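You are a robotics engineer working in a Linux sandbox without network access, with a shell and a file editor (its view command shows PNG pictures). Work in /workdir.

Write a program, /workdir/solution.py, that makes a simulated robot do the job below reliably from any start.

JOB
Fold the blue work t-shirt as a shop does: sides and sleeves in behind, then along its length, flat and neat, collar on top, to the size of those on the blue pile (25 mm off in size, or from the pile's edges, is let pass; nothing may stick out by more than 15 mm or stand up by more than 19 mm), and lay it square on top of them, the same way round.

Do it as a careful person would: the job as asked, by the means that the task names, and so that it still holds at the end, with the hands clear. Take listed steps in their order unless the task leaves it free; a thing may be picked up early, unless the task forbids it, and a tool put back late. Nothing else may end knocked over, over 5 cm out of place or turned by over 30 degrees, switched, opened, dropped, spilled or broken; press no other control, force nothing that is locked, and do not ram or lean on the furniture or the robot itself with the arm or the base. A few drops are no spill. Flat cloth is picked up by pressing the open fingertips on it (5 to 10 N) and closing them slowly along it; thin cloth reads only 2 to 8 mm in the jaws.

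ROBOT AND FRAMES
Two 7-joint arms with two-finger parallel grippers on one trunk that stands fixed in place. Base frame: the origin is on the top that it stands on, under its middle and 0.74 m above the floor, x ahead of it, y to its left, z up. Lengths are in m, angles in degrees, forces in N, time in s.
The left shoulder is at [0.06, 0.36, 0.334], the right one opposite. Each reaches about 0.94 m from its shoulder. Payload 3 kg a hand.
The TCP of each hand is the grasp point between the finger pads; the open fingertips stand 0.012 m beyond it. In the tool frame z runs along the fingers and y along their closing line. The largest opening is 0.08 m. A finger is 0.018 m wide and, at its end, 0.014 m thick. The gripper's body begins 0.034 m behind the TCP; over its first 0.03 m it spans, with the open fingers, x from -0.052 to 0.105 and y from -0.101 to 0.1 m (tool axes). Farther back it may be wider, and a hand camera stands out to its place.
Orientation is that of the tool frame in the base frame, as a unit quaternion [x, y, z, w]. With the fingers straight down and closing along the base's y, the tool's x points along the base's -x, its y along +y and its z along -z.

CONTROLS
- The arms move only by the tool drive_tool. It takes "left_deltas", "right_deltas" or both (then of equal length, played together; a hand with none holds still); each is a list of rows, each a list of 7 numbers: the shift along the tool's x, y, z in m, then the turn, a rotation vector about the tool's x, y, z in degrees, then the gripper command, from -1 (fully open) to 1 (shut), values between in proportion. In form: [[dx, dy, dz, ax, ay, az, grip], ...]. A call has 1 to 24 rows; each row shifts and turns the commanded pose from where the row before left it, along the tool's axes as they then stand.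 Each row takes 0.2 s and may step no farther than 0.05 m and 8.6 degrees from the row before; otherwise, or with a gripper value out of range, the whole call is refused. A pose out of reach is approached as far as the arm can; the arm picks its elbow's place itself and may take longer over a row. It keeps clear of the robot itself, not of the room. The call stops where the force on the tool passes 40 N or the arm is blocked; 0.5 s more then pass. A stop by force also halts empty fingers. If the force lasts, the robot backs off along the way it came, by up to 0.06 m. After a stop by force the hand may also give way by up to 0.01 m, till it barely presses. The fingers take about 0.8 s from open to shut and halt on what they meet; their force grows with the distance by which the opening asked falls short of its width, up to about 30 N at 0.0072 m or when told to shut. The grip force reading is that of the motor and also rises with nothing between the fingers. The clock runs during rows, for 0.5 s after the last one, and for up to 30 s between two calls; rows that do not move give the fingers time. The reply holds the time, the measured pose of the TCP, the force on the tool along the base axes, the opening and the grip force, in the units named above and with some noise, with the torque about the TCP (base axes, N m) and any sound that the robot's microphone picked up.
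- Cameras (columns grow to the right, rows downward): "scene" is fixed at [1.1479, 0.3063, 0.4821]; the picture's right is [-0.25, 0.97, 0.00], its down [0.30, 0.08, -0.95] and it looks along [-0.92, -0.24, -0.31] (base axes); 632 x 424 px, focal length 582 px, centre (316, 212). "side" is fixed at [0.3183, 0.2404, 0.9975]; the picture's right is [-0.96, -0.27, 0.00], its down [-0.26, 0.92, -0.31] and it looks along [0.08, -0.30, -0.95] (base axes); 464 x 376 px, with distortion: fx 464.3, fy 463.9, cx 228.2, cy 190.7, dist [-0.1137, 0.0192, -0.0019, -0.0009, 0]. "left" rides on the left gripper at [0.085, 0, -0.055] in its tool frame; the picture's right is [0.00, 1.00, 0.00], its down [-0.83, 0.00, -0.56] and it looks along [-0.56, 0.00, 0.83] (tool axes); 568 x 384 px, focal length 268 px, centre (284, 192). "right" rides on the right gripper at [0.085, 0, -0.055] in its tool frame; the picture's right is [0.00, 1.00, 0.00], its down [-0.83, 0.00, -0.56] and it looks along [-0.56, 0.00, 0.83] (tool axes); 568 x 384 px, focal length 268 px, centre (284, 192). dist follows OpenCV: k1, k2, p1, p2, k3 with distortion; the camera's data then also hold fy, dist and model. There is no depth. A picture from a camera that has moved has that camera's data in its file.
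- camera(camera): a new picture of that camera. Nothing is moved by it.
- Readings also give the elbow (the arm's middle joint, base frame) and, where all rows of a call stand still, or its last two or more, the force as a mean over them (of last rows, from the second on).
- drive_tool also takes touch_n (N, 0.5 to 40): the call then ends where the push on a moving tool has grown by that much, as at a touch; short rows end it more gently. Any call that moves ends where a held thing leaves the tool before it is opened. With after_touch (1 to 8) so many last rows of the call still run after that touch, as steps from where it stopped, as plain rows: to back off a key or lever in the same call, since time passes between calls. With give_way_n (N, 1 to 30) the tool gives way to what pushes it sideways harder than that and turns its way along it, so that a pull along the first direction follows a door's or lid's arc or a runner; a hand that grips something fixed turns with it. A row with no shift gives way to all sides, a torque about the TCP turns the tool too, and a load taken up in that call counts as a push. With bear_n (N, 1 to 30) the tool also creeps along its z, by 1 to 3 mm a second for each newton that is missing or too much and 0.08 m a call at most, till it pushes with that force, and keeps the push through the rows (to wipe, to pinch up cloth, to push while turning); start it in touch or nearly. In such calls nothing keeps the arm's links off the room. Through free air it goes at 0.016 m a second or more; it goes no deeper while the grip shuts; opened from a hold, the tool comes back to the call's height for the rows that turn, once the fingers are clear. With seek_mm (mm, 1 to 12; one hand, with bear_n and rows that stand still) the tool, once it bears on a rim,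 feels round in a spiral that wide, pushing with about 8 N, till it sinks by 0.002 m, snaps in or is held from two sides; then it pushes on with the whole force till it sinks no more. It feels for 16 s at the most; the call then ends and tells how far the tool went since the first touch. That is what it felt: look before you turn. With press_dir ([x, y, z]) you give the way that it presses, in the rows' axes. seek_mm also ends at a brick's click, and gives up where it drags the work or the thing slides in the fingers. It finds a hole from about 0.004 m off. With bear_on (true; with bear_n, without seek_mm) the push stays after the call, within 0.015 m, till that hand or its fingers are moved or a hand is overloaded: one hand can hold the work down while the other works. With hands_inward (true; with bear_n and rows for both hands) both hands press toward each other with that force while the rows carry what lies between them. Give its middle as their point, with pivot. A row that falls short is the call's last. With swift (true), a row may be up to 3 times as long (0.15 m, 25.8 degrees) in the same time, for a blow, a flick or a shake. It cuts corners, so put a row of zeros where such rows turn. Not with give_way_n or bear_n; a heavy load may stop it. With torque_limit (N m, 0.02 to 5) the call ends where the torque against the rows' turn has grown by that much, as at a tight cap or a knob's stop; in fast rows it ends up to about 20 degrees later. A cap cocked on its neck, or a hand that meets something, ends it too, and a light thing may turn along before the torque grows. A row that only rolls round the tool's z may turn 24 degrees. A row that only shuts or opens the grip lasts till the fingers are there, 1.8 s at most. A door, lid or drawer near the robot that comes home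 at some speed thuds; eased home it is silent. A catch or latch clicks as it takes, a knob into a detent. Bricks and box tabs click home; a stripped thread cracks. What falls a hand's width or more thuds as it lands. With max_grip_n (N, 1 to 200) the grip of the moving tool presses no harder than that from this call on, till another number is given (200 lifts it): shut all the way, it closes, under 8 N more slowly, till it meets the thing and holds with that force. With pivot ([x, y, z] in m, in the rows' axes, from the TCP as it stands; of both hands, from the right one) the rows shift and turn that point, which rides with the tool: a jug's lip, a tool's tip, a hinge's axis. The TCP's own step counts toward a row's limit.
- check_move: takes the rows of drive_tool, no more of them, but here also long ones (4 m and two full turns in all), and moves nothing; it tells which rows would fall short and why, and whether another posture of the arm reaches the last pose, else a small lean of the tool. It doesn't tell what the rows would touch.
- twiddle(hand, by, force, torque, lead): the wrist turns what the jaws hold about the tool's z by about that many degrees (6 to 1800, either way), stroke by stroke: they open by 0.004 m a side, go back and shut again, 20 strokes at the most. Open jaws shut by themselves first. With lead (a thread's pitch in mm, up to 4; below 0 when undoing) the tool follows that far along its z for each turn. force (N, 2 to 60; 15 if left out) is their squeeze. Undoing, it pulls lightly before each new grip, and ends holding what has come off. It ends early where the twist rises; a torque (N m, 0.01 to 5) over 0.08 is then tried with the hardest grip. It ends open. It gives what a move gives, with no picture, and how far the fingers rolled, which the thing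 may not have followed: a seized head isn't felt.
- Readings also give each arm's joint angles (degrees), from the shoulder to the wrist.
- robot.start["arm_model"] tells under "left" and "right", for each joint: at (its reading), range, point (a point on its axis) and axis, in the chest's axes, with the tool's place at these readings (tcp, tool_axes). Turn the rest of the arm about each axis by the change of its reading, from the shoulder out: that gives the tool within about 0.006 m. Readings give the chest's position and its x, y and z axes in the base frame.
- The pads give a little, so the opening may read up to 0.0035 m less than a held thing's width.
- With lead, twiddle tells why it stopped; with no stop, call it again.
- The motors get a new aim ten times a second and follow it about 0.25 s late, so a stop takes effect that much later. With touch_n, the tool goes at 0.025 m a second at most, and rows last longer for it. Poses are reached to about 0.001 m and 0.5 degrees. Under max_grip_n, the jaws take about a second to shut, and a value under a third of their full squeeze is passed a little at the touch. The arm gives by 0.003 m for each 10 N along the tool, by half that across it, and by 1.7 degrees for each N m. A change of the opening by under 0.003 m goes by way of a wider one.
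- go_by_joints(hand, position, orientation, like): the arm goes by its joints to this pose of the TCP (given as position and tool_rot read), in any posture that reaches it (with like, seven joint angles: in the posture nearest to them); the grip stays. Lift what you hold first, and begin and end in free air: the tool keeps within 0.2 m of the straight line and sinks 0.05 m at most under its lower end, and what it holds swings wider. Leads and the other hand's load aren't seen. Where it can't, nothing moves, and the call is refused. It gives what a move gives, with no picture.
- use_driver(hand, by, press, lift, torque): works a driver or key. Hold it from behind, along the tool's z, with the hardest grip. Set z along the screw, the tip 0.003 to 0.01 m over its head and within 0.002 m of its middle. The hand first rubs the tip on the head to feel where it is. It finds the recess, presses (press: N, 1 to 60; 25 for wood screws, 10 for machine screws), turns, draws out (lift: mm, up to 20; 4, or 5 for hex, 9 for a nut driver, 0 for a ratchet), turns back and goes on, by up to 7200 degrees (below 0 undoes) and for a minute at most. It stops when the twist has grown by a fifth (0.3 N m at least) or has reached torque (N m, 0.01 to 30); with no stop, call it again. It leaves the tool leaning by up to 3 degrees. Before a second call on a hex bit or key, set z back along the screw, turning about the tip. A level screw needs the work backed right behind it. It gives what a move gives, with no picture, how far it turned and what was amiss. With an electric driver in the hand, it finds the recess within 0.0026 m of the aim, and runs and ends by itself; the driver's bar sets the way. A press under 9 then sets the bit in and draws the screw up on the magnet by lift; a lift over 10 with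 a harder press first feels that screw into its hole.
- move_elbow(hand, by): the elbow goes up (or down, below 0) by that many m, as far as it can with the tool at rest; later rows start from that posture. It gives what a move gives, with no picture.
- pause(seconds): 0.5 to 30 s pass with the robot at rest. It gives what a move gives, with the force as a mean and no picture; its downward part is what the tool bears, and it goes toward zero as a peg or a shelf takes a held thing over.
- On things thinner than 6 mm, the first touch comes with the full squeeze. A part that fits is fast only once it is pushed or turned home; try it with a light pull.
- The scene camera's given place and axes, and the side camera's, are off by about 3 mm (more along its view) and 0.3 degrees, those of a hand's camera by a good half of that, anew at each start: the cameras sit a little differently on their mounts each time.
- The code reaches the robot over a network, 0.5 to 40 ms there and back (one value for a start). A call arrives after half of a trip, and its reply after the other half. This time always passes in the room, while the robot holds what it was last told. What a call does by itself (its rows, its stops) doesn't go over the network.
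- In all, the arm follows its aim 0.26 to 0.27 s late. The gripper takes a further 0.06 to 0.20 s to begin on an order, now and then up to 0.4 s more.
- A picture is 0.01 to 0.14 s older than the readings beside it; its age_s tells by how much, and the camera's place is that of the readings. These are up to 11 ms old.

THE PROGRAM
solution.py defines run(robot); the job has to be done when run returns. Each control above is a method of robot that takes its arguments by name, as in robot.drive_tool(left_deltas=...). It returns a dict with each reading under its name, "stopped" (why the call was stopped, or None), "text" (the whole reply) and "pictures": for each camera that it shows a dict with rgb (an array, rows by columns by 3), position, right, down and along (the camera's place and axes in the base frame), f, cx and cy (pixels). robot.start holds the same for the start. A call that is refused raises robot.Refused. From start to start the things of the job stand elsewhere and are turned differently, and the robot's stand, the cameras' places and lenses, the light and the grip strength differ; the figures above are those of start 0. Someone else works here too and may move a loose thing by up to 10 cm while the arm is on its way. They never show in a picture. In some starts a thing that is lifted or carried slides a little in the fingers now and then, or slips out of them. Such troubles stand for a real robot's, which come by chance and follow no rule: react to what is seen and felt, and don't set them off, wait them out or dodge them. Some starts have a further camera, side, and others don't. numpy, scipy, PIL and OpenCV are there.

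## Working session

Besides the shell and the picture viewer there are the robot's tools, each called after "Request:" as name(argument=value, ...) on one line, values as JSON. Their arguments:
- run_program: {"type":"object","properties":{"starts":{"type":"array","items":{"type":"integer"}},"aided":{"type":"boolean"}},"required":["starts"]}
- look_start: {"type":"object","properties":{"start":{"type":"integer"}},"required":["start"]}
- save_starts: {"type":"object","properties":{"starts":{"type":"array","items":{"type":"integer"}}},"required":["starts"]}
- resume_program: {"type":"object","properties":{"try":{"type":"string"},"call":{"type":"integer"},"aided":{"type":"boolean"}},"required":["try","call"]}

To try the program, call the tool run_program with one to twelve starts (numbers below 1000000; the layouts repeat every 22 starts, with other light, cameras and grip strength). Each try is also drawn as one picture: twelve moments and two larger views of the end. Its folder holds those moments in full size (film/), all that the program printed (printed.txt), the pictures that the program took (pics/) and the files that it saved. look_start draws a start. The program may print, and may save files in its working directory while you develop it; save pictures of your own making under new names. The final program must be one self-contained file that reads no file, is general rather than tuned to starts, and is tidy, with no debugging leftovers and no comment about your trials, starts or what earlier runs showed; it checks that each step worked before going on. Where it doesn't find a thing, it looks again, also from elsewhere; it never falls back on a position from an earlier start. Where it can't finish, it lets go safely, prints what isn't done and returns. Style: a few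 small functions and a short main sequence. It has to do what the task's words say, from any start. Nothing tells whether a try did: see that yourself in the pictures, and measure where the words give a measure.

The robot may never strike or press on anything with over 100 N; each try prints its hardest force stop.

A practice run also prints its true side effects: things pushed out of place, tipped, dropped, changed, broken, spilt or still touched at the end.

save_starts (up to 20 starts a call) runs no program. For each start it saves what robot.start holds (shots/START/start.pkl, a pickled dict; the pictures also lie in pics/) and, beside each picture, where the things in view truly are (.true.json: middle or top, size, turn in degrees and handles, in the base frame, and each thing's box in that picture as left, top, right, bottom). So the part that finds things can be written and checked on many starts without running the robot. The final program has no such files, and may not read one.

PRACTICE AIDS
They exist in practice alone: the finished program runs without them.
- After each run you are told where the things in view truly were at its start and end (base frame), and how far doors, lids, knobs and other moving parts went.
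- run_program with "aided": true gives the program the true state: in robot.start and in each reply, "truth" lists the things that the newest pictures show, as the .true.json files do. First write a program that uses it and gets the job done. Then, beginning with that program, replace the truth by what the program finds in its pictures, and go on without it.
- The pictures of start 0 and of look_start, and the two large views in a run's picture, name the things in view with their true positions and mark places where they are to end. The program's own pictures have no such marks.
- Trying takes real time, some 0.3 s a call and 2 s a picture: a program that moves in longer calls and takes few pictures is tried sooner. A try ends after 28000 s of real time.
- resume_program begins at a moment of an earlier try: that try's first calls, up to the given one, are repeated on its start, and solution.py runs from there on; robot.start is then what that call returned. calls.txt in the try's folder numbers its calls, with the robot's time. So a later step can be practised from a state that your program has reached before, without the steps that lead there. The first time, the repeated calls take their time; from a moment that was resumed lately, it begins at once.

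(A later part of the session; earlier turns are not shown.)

View /workdir/pics/s.png

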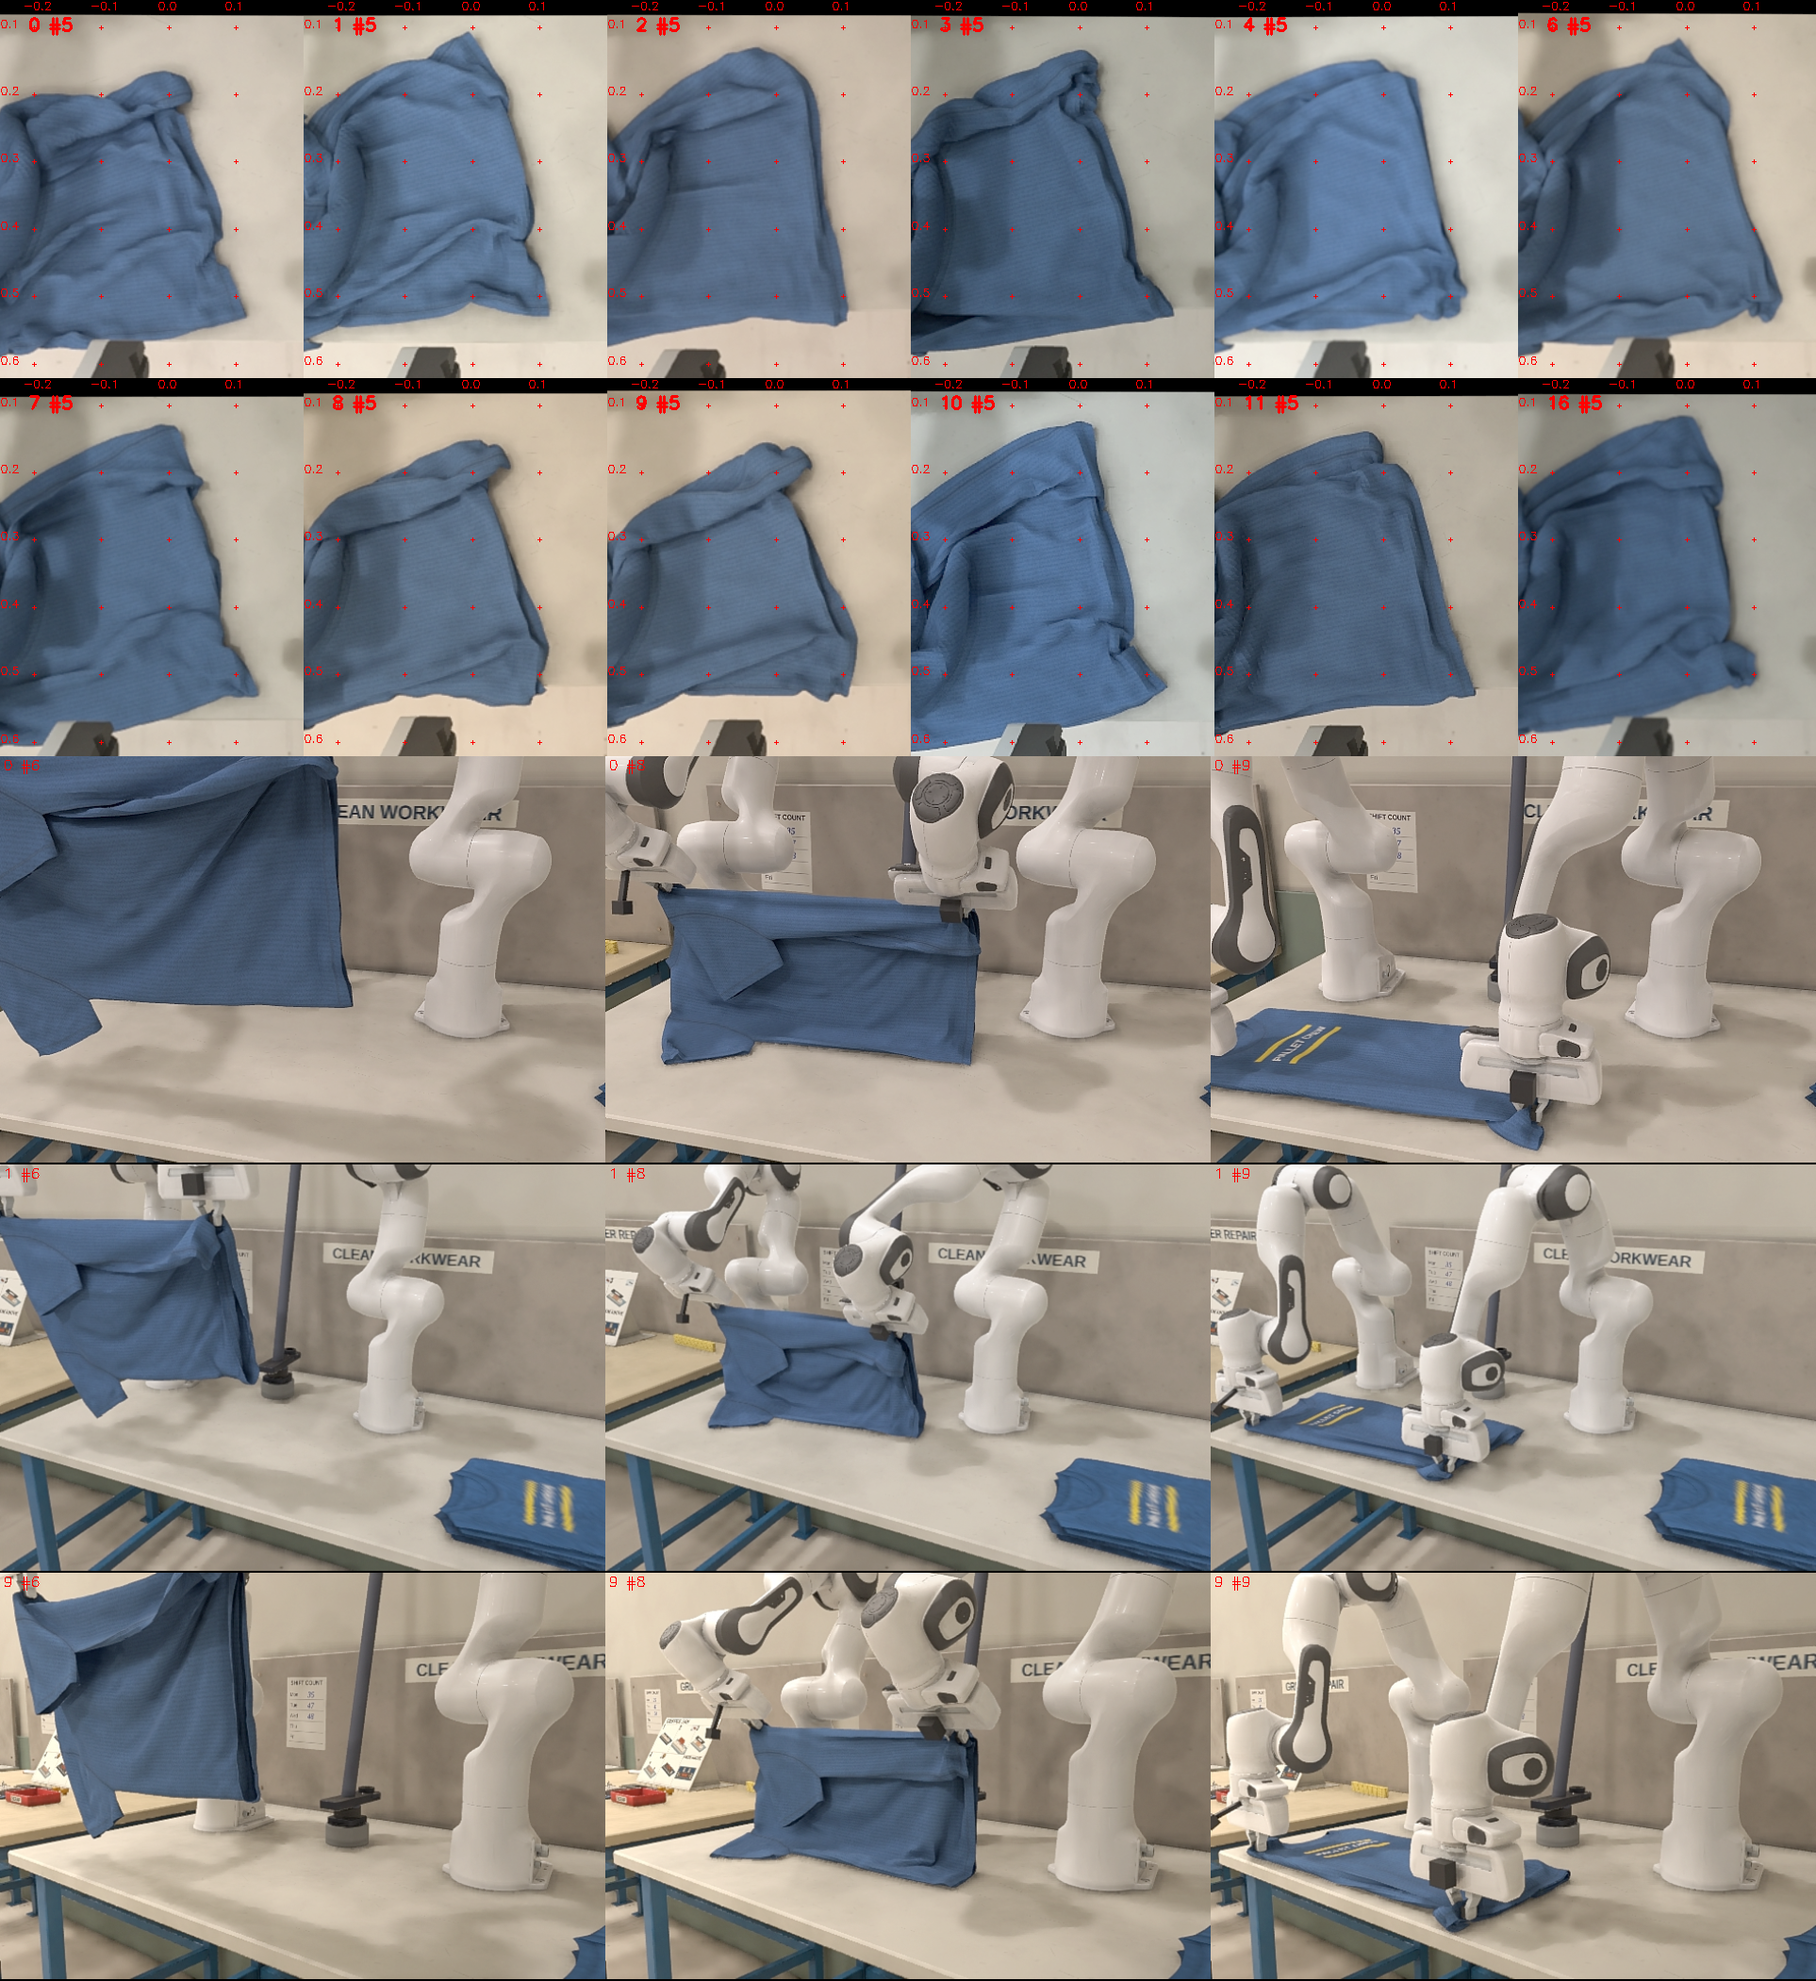

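```bash
cd /workdir; wc -l fold.py wrap.py exp19.py kmock.py; cat fold.py
```

```text
  546 fold.py
   50 wrap.py
   25 exp19.py
   51 kmock.py
  672 total
import re
from collections import namedtuple

import cv2
import numpy as np
from scipy import ndimage as ndi
from scipy.spatial.transform import Rotation as Rot

V = dict(hem_gap=0.06, hem_in=0.035, hem_off=0.105, hem_min=0.0037, h_collar=0.275, h_hem=0.26, yc=-0.14, comb=0.065, s_rel='comb', T=3, m_first=0.04,
         m_in=0.03, m_gap=0.06, m_force=6, Lc=0.37, m_swing=0, m_rel='follow', m_up=0.01, m_end=0.0,
         e_in=0.015, e_gap=0.06, e_side=0.03, e_z=0.11, e_rel='follow', e_swing=0, e_room=0.04, e_low=0.033, e_force=6, back=True, push_z=0.0167, rise=0, scoop=14, scoop180=0, scoop0=14, push_step=0.013, c2=0.024, R=0.22)

HANDS = ('left', 'right')
SIDE = {'left': 1, 'right': -1}
BASE = {'left': np.array([0.06, 0.36]), 'right': np.array([0.06, -0.36])}
DOWN = Rot.from_quat([0, 1, 0, 0])
OPEN, SHUT = 0.08, 0.0
PILE_TOP = 0.039
CELL, CORNER, GRID = 0.002, np.array([-0.25, -0.7]), (500, 950)

Box = namedtuple('Box', 'centre heading length width')


class Trouble(Exception):
    """A step did not work."""


# ---------------------------------------------------------------- poses and motion

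def unit(heading):
    return np.array([np.cos(np.radians(heading)), np.sin(np.radians(heading))])


def axes(heading):
    """Rows: along the heading, and to its left."""
    return np.array([unit(heading), unit(heading + 90)])


def bearing(v):
    return np.degrees(np.arctan2(v[1], v[0]))


def pose(xy, z, yaw, swing=(0, 0), gap=SHUT):
    """Place, yaw (the camera is on the side opposite to it), swing of the fingertips toward x and y, jaw gap."""
    return np.array([xy[0], xy[1], z, yaw, swing[0], swing[1], gap], float)


def shifted(p, dx=0.0, dy=0.0, dz=0.0, gap=None):
    return np.r_[p[:3] + [dx, dy, dz], p[3:6], p[6] if gap is None else gap]


def looking(xy, z, yaw, gap=OPEN):
    """The pose in which the hand's camera looks straight down."""
    return pose(xy, z, yaw, -34 * unit(yaw), gap)


def rotation(p):
    p = np.asarray(p)
    swing = np.stack([p[..., 5], -p[..., 4], 0 * p[..., 3]], -1)
    yaw = p[..., 3:4] * [0, 0, 1]
    return Rot.from_rotvec(swing, degrees=True) * Rot.from_rotvec(yaw, degrees=True) * DOWN


def grip(gap):
    return float(np.clip(1 - gap / 0.04, -1, 1))


def sample(ways, step):
    """Cuts the hands' ways (equally many poses each) into rows that start and end gently."""
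    count = len(next(iter(ways.values())))

    def at(way, t):
        poses = np.stack([np.interp(t, range(count), column) for column in way.T], 1)
        poses[:, 6] = way[np.ceil(t - 1e-9).astype(int), 6]
        return poses

    fine = np.linspace(0, count - 1, 12 * count)
    cost = np.full(len(fine) - 1, 1e-5)
    for way in ways.values():
        poses = at(way, fine)
        turns = rotation(poses)
        cost = np.maximum(cost, np.linalg.norm(np.diff(poses[:, :3], axis=0), axis=1) / step)
        cost = np.maximum(cost, np.degrees((turns[:-1].inv() * turns[1:]).magnitude()) / 8.2)
    total = np.r_[0, np.cumsum(cost)]
    shares = np.cumsum([0.6] + [1] * int(np.ceil(total[-1] - 1.45)) + [0.6, 0.25])
    t = np.interp(shares / shares[-1] * total[-1], total, fine)
    return {hand: at(way, t) for hand, way in ways.items()}


def posture(model, chest, hand, p, shoulder=None):
    """Joint angles for a pose, with the upper arm untwisted or else with this angle of the first joint."""
    azimuth = bearing(p[:2] - BASE[hand])
    first = -SIDE[hand] * azimuth if shoulder is None else shoulder
    angles = np.array([first, 0, -SIDE[hand] * azimuth - first, 130, 0, 50, SIDE[hand] * (p[3] - azimuth)])
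    free = np.arange(7) != (2 if shoulder is None else 0)
    for _ in range(30):
        turn, shift, joints = Rot.identity(), chest, []
        for point, axis, angle in zip(model['point'], model['axis'], np.radians(angles - model['at'])):
            joints.append((turn.apply(point) + shift, turn.apply(axis)))
            turn = turn * Rot.from_rotvec(angle * np.array(axis))
            shift = joints[-1][0] - turn.apply(point)
        tcp, tool = turn.apply(model['tcp']) + shift, turn * Rot.from_matrix(np.transpose(model['tool_axes']))
        jacobian = np.array([np.r_[np.cross(axis, tcp - point), axis] for point, axis in joints]).T * free
        error = np.r_[p[:3] - tcp, (rotation(p) * tool.inv()).as_rotvec()]
        change = np.degrees(jacobian.T @ np.linalg.solve(jacobian @ jacobian.T + 1e-4 * np.eye(6), error))
        angles += change * 15 / max(15, abs(change).max())
        if abs(change).max() < 0.2:
            break
    return np.clip(angles, *np.transpose(model['range']))


class Arms:
    """Moves the hands through poses given in the base frame."""

    def __init__(self, robot):
        self.robot, self.state = robot, robot.start
        self.aim = {h: pose(self.place(h), self.place(h)[2], 0, gap=OPEN) for h in HANDS}

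    def place(self, hand):
        return np.array(self.state[hand + '_position'])

    def width(self, hand):
        return self.state[hand + '_width']

    def now(self, hand):
        return np.r_[self.place(hand), self.aim[hand][3:]]

    def rows(self, hand, poses):
        places = np.vstack([self.place(hand), poses[:, :3]])
        turns = Rot.from_quat(np.vstack([self.state[hand + '_tool_rot'], rotation(poses).as_quat()]))
        shifts = turns[:-1].inv().apply(np.diff(places, axis=0))
        angles = (turns[:-1].inv() * turns[1:]).as_rotvec(degrees=True)
        for part, most in ((shifts, 0.0499), (angles, 8.59)):
            part *= most / np.maximum(most, np.linalg.norm(part, axis=1, keepdims=True))
        return np.c_[shifts, angles, [grip(g) for g in poses[:, 6]]].tolist()

    def follow(self, paths, **options):
        """Drives up to the end or to the first row that is stopped or falls short; gives the rows left over."""
        count = len(next(iter(paths.values())))
        for part in np.array_split(np.arange(count), -(-count // 24)):
            rows = {h + '_deltas': self.rows(h, path[part]) for h, path in paths.items()}
            self.state = self.robot.drive_tool(**rows, **options)
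            early = re.search(r'(?:stopped in|out of reach[^\n]*?) row (\d+)', self.state['text'])
            last = part[int(early.group(1)) - 1 if early else -1]
            self.aim.update({h: path[last] for h, path in paths.items()})
            if early or self.state['stopped']:
                break
        return {h: path[last + 1:] for h, path in paths.items() if last + 1 < count}

    def go(self, *stages, step=0.047, snags=1, **options):
        """Each stage gives a pose for every hand that moves; it goes on after so many stops by force."""
        ways = {h: np.array([stage[h] for stage in stages]) for h in stages[0]}
        for _ in range(10):
            ways = self.follow(sample({h: np.vstack([self.now(h), way]) for h, way in ways.items()}, step), **options)
            stopped = self.state['stopped'] or ''
            if 'touch_n' in options and 'as much as was asked' in stopped:
                return
            snags -= bool(stopped)
            if stopped and (snags < 0 or 'force' not in stopped):
                raise Trouble(stopped)
            if not ways:
                return
        raise Trouble('a pose is out of reach')

    def one(self, hand, *poses, **options):
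        self.go(*({hand: p} for p in poses), **options)

    def by(self, hands, dx=0.0, dy=0.0, dz=0.0, gap=None):
        return {h: shifted(self.now(h), dx, dy, dz, gap) for h in hands}

    def jaws(self, hands, gaps, **options):
        rows = [[0, 0, 0, 0, 0, 0, grip(g)] for g in gaps]
        self.state = self.robot.drive_tool(**{h + '_deltas': rows for h in hands}, **options)
        for hand in hands:
            self.aim[hand] = shifted(self.aim[hand], gap=gaps[-1])

    def swing_to(self, hand, p, shoulder=None):
        """Goes by the joints into a posture from which the elbow stays clear of the wall."""
        chest = np.array(self.state['chest position'])
        like = posture(self.robot.start['arm_model'][hand], chest, hand, p, shoulder)
        self.state = self.robot.go_by_joints(hand=hand, position=p[:3].tolist(),
                                             orientation=rotation(p).as_quat().tolist(), like=like.tolist())
        self.aim[hand] = shifted(p, gap=self.aim[hand][6])

    def pinch(self, hands, z=0.0165, force=6):
        """Presses the open fingertips on the cloth and closes them along it; gives the thinnest reading."""
        self.go({h: shifted(self.now(h), dz=z - self.place(h)[2]) for h in hands}, step=0.015)
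        self.jaws(hands, [self.aim[hands[0]][6]] * 3 + [SHUT], bear_n=force)
        return min(self.width(h) for h in hands)

    def look(self, hand):
        return self.robot.camera(camera=hand)['pictures'][hand]


# ---------------------------------------------------------------- seeing

def cells(points):
    return np.moveaxis((np.asarray(points) - CORNER) / CELL, -1, 0)


def blue_at(picture, z):
    """Map of the bench: where the picture shows shirt cloth in the plane at height z."""
    rgb = cv2.GaussianBlur(picture['rgb'].astype('f4'), (0, 0), 0.7)
    blueness = (rgb[..., 2] - rgb[..., 0]) / (rgb[..., 2] + rgb[..., 0] + 12)
    frame = np.array([picture[k] for k in ('right', 'down', 'along')])
    to_camera = np.c_[CELL * frame[:, 1], CELL * frame[:, 0], frame @ (np.r_[CORNER, z] - picture['position'])]
    lens = np.array([[picture['f'], 0, picture['cx'] - 0.5], [0, picture['f'], picture['cy'] - 0.5], [0, 0, 1]])
    view = cv2.warpPerspective(blueness, lens @ to_camera, GRID[::-1], flags=cv2.INTER_LINEAR | cv2.WARP_INVERSE_MAP)
    return view > 0.13


def patches(picture, low, high):
    """Shirt-sized blue patches that fill both heights, which cuts off their side faces."""
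    masks = [ndi.binary_fill_holes(ndi.binary_closing(blue_at(picture, z))) for z in {low, high}]
    labels, _ = ndi.label(ndi.binary_opening(np.all(masks, axis=0), iterations=2))
    return [labels == k for k, size in enumerate(np.bincount(labels.ravel())) if k and size * CELL ** 2 > 0.03]


def middle(mask):
    return np.argwhere(mask).mean(0) * CELL + CORNER


def patch_near(picture, point, low, high=None):
    found = patches(picture, low, high or low)
    if not found:
        raise Trouble('no shirt in view')
    return min(found, key=lambda mask: np.linalg.norm(middle(mask) - point))


def outline(mask):
    points = max(cv2.findContours(mask.astype('u1'), cv2.RETR_EXTERNAL, cv2.CHAIN_APPROX_NONE)[0], key=len)
    return ndi.gaussian_filter1d(points[:, 0, ::-1] * CELL + CORNER, 1, axis=0, mode='wrap')


def edge(mask, point, direction, reach=0.06):
    """The first cloth point on a line through the point, coming along the direction."""
    line = point + np.arange(-reach, reach, 0.0005)[:, None] * direction
    inside = ndi.map_coordinates(mask.astype('f4'), cells(line), order=1) > 0.5
    if not inside.any():
        raise Trouble('the cloth has no edge where it should')
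    return line[inside.argmax()]


def box(mask, heading=None):
    """Rectangle from the collar tips to the far end; without a heading to go by, the emptier end is the collar."""
    points = outline(mask)
    chords = (np.roll(points, 12, axis=0) - points) @ [1, 1j]
    options = np.angle((chords ** 4).sum(), deg=True) / 4 + np.array([-90, 0, 90, 180])
    if heading is None:
        spans = [(points @ unit(a), middle(mask) @ unit(a)) for a in options]
        heading = options[np.argmax([m - t.min() for t, m in spans])]
    heading += min((options - heading + 180) % 360 - 180, key=abs)
    along, across = (points @ axes(heading).T).T
    ends = np.array([np.percentile(along, [0.3, 98]), np.percentile(across, [5, 95])])
    return Box(ends.mean(1) @ axes(heading), heading, *np.diff(ends).ravel())


def find_collar(mask):
    """Fits the line of collar and shoulders: point between the collar tips, heading to the hem, misfit."""
    distance = (ndi.distance_transform_edt(~mask) - ndi.distance_transform_edt(mask)) * CELL
    across = np.linspace(-0.19, 0.19, 51)
    drop = np.interp(abs(across), [0, 0.03, 0.055, 0.076, 0.092, 0.2125], [0.022, 0.02, 0.013, 0, 0.013, 0.063])
    line = np.c_[drop, across]

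    def fit(origins, heading):
        points = origins[:, None] + np.r_[line, line[::5] + [0.04, 0]] @ axes(heading)
        off = ndi.map_coordinates(distance, cells(points), order=1, cval=1)
        misfit = np.minimum(abs(off[:, :51]), 0.015).mean(1) + 0.02 * (off[:, 51:] > 0).mean(1)
        return misfit.min(), heading, *origins[misfit.argmin()]

    rim = outline(mask)[::3]
    _, heading, *origin = min(fit(rim - 0.022 * unit(a), a) for a in range(-180, 180, 4))
    around = origin + np.mgrid[-8:9, -8:9].reshape(2, -1).T * 0.001
    misfit, heading, *origin = min(fit(around, a) for a in heading + np.arange(-4, 4.1, 0.5))
    return np.array(origin), heading, misfit


# ---------------------------------------------------------------- the pile

def see_pile(arms, around, heading=None):
    arms.swing_to('left', looking([np.clip(around[0] + 0.13, 0.32, 0.52), min(around[1], 0.72)], 0.48, 0))
    return pile_in(arms.look('left'), around, heading)


def pile_in(picture, around, heading):
    pile = box(patch_near(picture, around, 0.01, PILE_TOP - 0.01), heading)
    if abs(pile.length - 0.37) > 0.1 or abs(pile.width - 0.29) > 0.1:
        raise Trouble('the pile is not seen by itself')
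    return pile


def hover(hand, p, z):
    """The pose raised to z, and moved out to where the arm need not fold up tight."""
    out = p[:2] - BASE[hand]
    return np.r_[BASE[hand] + out * max(1, 0.325 / np.linalg.norm(out)), z, p[3:]]


def push_way(pile, side, centre, heading):
    """Poses of two fingertips that steer the pile along one arc; side is their way as seen from its heading."""
    turn = np.radians(heading - pile.heading) or 1e-6
    chord = (centre - pile.centre) @ [1, 1j]
    skew = np.angle(chord / np.exp(1j * (np.radians(pile.heading + side) + turn / 2)))
    excess = skew - np.clip(skew, -0.45, 0.45)
    chord, skew = chord * np.exp(-1j * excess) * max(np.cos(excess), 0.05), skew - excess
    depth, breadth = np.array([pile.length + 0.02, pile.width + 0.008])[::-1 if side % 180 else 1] / 2
    bend = 2 * np.sin(turn / 2) / abs(chord)
    offset = np.clip(-V['c2'] * bend / np.cos(skew) - depth * np.tan(skew), 0.06 - breadth, breadth - 0.06)
    lean = V['scoop180'] if side == 180 else V['scoop0'] if side == 0 else V['scoop']
    way = []
    for t, back in [(0, 0.04)] + [(t, 0.013) for t in np.linspace(0, 1, 13)] + [(1, 0.04)]:
        moved = chord * np.expm1(1j * turn * t) / np.expm1(1j * turn)
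        ahead = pile.heading + side + np.degrees(turn) * t
        tips = pile.centre + [moved.real, moved.imag] + np.array([-depth - back, offset]) @ axes(ahead)
        scoop = np.interp(np.linalg.norm(tips - BASE['left']), [0.67, 0.77], [lean, min(lean, 4)])
        way.append(pose(tips, V['push_z'] + V['rise'] * t, ahead - 180, scoop * unit(ahead), OPEN))
    way = np.array(way)
    way[:, 3] -= 360 * np.round((way[7, 3] - bearing(way[7, :2] - BASE['left']) + 45) / 360)
    return way


def push(arms, pile, side, centre, heading):
    """Pushes the lower shirt of the pile, with the hand leaning back so that it clears what lies on top."""
    way = push_way(pile, side, np.asarray(centre), heading)
    if np.linalg.norm(way[:, :2] - BASE['left'], axis=1).min() < 0.23:
        raise Trouble('the pile lies too near the arm to be pushed')
    arms.swing_to('left', hover('left', way[0], 0.15))
    arms.one('left', shifted(way[0], dz=0.035), way[0], step=0.03)
    arms.one('left', *way[1:], step=V['push_step'], snags=6)
    arms.one('left', shifted(arms.now('left'), dz=0.05), hover('left', arms.now('left'), 0.15))
    return see_pile(arms, centre, heading)


def halfway(home):
    """Place and heading at which the pile is half turned, clear of the arm's foot."""
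    chord = unit(55) - unit(home.heading)
    return home.centre + max(V['R'], (0.8 - home.centre[1]) / chord[1]) * chord, 55


def turn_pile(arms, home):
    """Turns the pile so that its collar points to the right, and leaves it beside the work."""
    pile = push(arms, home, 90, *halfway(home))
    ahead = max(0.375 - pile.centre[0], 0.1)
    return push(arms, pile, -90, pile.centre + [ahead, -ahead * (0.6 if pile.centre[1] > 0.83 else 0.3)], 90)


def return_pile(arms, pile, home):
    """Pushes the pile past the arm's foot and turns it back to where it stood."""
    home = home._replace(heading=home.heading + 4)
    centre, heading = halfway(home)
    ahead = max(0.39 - centre[0], 0.14)
    if pile.centre[1] < 0.62:
        pile = push(arms, pile, 0, centre + [ahead, -0.315 * ahead], 90)
    pile = push(arms, pile, 90, centre, heading)
    pile = push(arms, pile, -90, home.centre, home.heading)
    for _ in range(2):
        if np.linalg.norm(pile.centre - home.centre) > 0.03:
            side = 90 * round((bearing(home.centre - pile.centre) - pile.heading) / 90)
            pile = push(arms, pile, side, home.centre, pile.heading)
    return pile


# ---------------------------------------------------------------- folding

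def slide_out(arms):
    """Slides the heap away from the left arm's foot till both shoulders can be reached."""
    arms.swing_to('left', pose([0.5, 0.42], 0.25, -30))
    arms.swing_to('right', looking([0.42, 0.05], 0.45, 0))
    for _ in range(3):
        mask = patch_near(arms.look('right'), [0.33, 0.05], 0.004)
        origin, heading, _ = find_collar(mask)

        def room(slide):
            return np.linalg.norm(origin + np.array([0.045 + slide, 0.135]) @ axes(heading) - BASE['left'])

        if room(0) > 0.30:
            return mask, origin, heading
        slide = next(d for d in np.arange(0, 0.6, 0.005) if room(d) > 0.325) * unit(heading)

        def over(z):
            return {'left': pose(origin + [0.215, 0.11] @ axes(heading), z, heading + 45),
                    'right': pose(origin + [0.16, -0.19] @ axes(heading), z, heading + 70)}

        arms.go(over(0.14), over(0.032))
        for hand in HANDS:
            arms.go(arms.by([hand], dz=-0.022), step=0.005, touch_n=2)
        arms.go(arms.by(HANDS, *slide), step=0.018, bear_n=3)
        arms.go(arms.by(HANDS, dz=0.08), {'left': pose([0.55, 0.34], 0.16, heading + 45, gap=0.05),
                                          'right': looking([0.40, 0.05], 0.36, 0, 0.05)})
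    raise Trouble('the shoulders stay out of reach')


def spread(arms, mask, origin, heading):
    """Hangs the shirt from its shoulders and lays its lower half out; the right hand keeps its shoulder."""
    spots = {h: edge(mask, origin + [0.033, s] @ axes(heading), unit(heading)) + 0.012 * unit(heading)
             for h, s in (('left', 0.15), ('right', -0.135))}
    arms.swing_to('left', pose(spots['left'] + [0.04, 0], 0.13, heading - 90), shoulder=55)
    arms.go(*({h: pose(spots[h] + [dx, 0], z, heading - 90 * SIDE[h], gap=0.05) for h in HANDS}
              for dx, z in ((0.03, 0.1), (0, 0.035))))
    arms.pinch(HANDS)
    half = np.linalg.norm(spots['left'] - spots['right']) / 2

    def both(centre, z, a, left=0, right=0):
        return {h: pose(centre + SIDE[h] * half * unit(a + 90), z, a - 90 * SIDE[h], lean * unit(a))
                for h, lean in (('left', left), ('right', right))}

    top = np.array([0.32, 0.05])
    arms.go(both((spots['left'] + spots['right']) / 2 + [0.05, -0.03], 0.1, heading),
            both([0.42, 0.04], 0.4, 20, 0, 10), both(top, 0.69, 100, 0, 40))
    arms.jaws(HANDS, [SHUT] * 2)
    arms.go(both(top - 0.07 * unit(100), 0.6, 100, -10, 35), both(top - 0.31 * unit(100), 0.34, 100, -25, 5))
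    arms.jaws(['left'], [0.05])
    arms.go({'left': shifted(arms.now('left'), -0.01, 0.04, 0.09), 'right': shifted(arms.now('right'), 0.02, -0.03, -0.02)},
            {'left': looking([0.47, 0.12], 0.40, 0, V['hem_gap']), 'right': pose([0.53, -0.36], 0.22, 180)})


def take_hem(arms):
    """The left hand pinches both layers of the hem, straight below the held shoulder."""
    mask = patch_near(arms.look('left'), [0.35, -0.1], 0.004)
    rim = outline(mask)
    near, far = (rim[np.argmax(rim @ unit(a))] for a in (140, 55))
    spot = (near + far) / 2 + V['hem_off'] * unit(bearing(far - near))
    spot = edge(mask, spot, -unit(100), 0.1) - V['hem_in'] * unit(100)
    arms.one('left', *(pose(spot, z, 10, gap=V['hem_gap']) for z in (0.1, 0.035)))
    for _ in range(3):
        if arms.pinch(['left']) >= V['hem_min']:
            return
        arms.jaws(['left'], [OPEN])
        spot = spot - 0.012 * unit(100)
        arms.one('left', shifted(arms.now('left'), dz=0.025), pose(spot, 0.04, 10, gap=OPEN))
    arms.pinch(['left'], force=10)


def fold_sides(arms):
    """Lifts the shirt by the line from shoulder to hem and lays it down with both sides underneath."""
    y, near = V['yc'], 0.215
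    width = {'left': V['h_hem'], 'right': V['h_collar']}

    def line(half, x, z, lean, ahead=0.0, up=0.0, y=y):
        return {h: pose([x + ahead * width[h], y + SIDE[h] * half], z + up * width[h], 90 - 90 * SIDE[h], (-lean, 0))
                for h in HANDS}

    left, right = arms.place('left'), arms.place('right')
    half = min(0.28, np.linalg.norm(left - right) / 2)
    arms.go(line(half, 0.52, 0.22, 0, y=(left[1] + right[1]) / 2), line(0.28, 0.50, 0.54, 5))
    arms.go(line(0.35, 0.50, 0.54, 5), step=0.005, touch_n=V['T'])
    half = (arms.place('left')[1] - arms.place('right')[1]) / 2
    arms.go(line(half, 0.36, 0.15, 25, up=1), line(half, near, 0, 46, up=1), step=0.04)
    arms.go(line(half, near, 0, 22, 0.46, 0.58), line(half, near - 0.005, 0.022, 0, 1), step=0.035)
    if V['s_rel'] == 'comb':
        arms.go({h: shifted(arms.now(h), dy=SIDE[h] * far, gap=0.012) for h, far in (('left', V['comb']), ('right', 0.045))}, step=0.015)
    else:
        arms.go({h: shifted(arms.now(h), dy=SIDE[h] * 0.02, gap=0.04) for h in HANDS}, step=0.008)
    arms.go({h: shifted(arms.now(h), 0, 0.02 * SIDE[h], 0.05, V['m_gap']) for h in HANDS},
            {'left': looking([0.46, y + 0.04], 0.42, 0, V['m_gap']), 'right': pose([0.55, -0.45], 0.2, 180, gap=V['m_gap'])})


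def pair(spots, z, dy=0.0, lean=0.0, gap=SHUT):
    """Both hands across the shirt; they lean where the inner one reaches past the other arm."""
    inner, outer = sorted(HANDS, key=lambda h: spots[h][0])
    past = np.clip((SIDE[outer] * (spots[inner][1] + dy) - 0.08) / 0.22, 0, 1)
    swing = {inner: (-8 * past, SIDE[outer] * past * max(8, 100 * z) + lean), outer: (-5 - 15 * past, lean)}
    return {h: pose(spots[h] + [0, dy], z, -180 * SIDE[h], swing[h], gap) for h in HANDS}


def let_go(arms, kind):
    """Opens both hands while they slide off the fold."""
    if kind == 'follow':
        arms.go(arms.by(HANDS, dy=0.018, gap=0.036), step=0.008)
        arms.go(arms.by(HANDS, dy=0.012, dz=0.02), arms.by(HANDS, dy=0.012, dz=0.06), step=0.025)
    elif kind == 'comb':
        arms.jaws(HANDS, [0.024])
        arms.go(arms.by(HANDS, dy=0.03, dz=0.003), arms.by(HANDS, dy=0.035, dz=0.06), step=0.02)
    else:
        arms.jaws(HANDS, [0.036])
        arms.go(arms.by(HANDS, dz=0.06), step=0.025)


def see_packet(arms, y):
    mask = patch_near(arms.look('left'), [0.36, y], 0.013)
    return mask, box(mask, 90)


def fold_length(arms):
    """Lifts the strip where the fold belongs and lays it back with the hem end underneath."""
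    mask = patch_near(arms.look('left'), [0.36, V['yc']], 0.008)
    strip = box(mask, 90)
    along, across = axes(strip.heading)
    fold = strip.centre + (V['Lc'] - strip.length / 2) * along
    spots = {h: edge(mask, fold + SIDE[h] * strip.width / 2 * across, -SIDE[h] * across) - SIDE[h] * V['m_in'] * across
             for h in HANDS}
    above = pair(spots, 0.15, gap=V['m_gap'])
    arms.swing_to('left', above['left'])
    arms.go(above, *(pair(spots, z, gap=V['m_gap']) for z in (0.09, 0.04)))
    arms.pinch(HANDS, 0.02, V['m_force'])
    tail = strip.length - V['Lc'] - 0.01
    top = -0.33 - min(spot[1] for spot in spots.values())
    end = top + V['m_first'] + 0.9 * tail - 0.01
    arms.go(pair(spots, tail + 0.012 + V['m_up'], top), step=0.04)
    arms.go(pair(spots, 0.9 * tail, top + V['m_first']), pair(spots, 0.035, end, -V['m_swing']), step=0.035)
    let_go(arms, V['m_rel'])
    y = fold[1] + end - 0.18
    arms.go({'left': pose([0.27, y + 0.22], 0.2, -180, gap=OPEN), 'right': pose([0.6, y], 0.17, 180, gap=V['e_gap'])},
            {'left': pose([0.36, y + 0.24], 0.25, -150, gap=OPEN), 'right': pose([0.62, -0.5], 0.18, 180, gap=V['e_gap'])})
    arms.swing_to('left', looking([0.46, y + 0.05], 0.42, 0))
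    return see_packet(arms, y)[1]


def lay_on_pile(arms, packet, pile):
    """Brings the pile up to the fold, takes the fold by its corners and draws the shirt onto the pile."""
    pile = see_pile(arms, pile.centre, pile.heading)
    pile = push(arms, pile, 180, packet.centre + [0, packet.length / 2 + V['e_room'] + 0.186], 90)
    arms.one('left', looking([0.46, packet.centre[1] + 0.12], 0.42, 0))
    mask, packet = see_packet(arms, packet.centre[1])
    along, across = axes(packet.heading)
    fold = packet.centre + packet.length / 2 * along
    spots = {h: edge(mask, fold - SIDE[h] * (packet.width / 2 - V['e_side']) * across, -along) - V['e_in'] * along
             for h in HANDS}
    goals = {h: pile.centre + (spots[h] - packet.centre) @ axes(packet.heading).T @ axes(pile.heading) for h in HANDS}
    above = pair(spots, 0.15, gap=V['e_gap'])
    arms.swing_to('left', shifted(above['left'], 0.1, 0.08))
    arms.swing_to('right', above['right'])
    arms.go(above, pair(spots, 0.05, gap=V['e_gap']))
    arms.pinch(HANDS, 0.025, V['e_force'])

    def at(share, z, lean=0):
        return pair({h: spots[h] + share * (goals[h] - spots[h]) for h in HANDS}, z, lean=lean)

    arms.go(at(0.02, 0.07), at(0.15, V['e_z']), at(0.8, V['e_z']), at(1, PILE_TOP + V['e_low'], -V['e_swing']), step=0.03)
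    let_go(arms, V['e_rel'])
    arms.go({'left': pose([0.6, 0.45], 0.2, -180, gap=OPEN), 'right': pose([0.28, 0.2], 0.2, 180, gap=OPEN)},
            {'left': pose([0.6, 0.55], 0.25, -150, gap=OPEN), 'right': looking([0.28, 0.14], 0.4, 180)})
    return box(patch_near(arms.look('right'), pile.centre, 0.004, PILE_TOP + 0.012), 90)


def run(robot):
    arms = Arms(robot)
    home = see_pile(arms, [0.28, 0.65])
    pile = turn_pile(arms, home)
    spread(arms, *slide_out(arms))
    take_hem(arms)
    fold_sides(arms)
    packet = fold_length(arms)
    pile = lay_on_pile(arms, packet, pile)
    if V['back']:
        arms.swing_to('right', pose([0.5, -0.4], 0.3, 180))
        return_pile(arms, pile, home)
```

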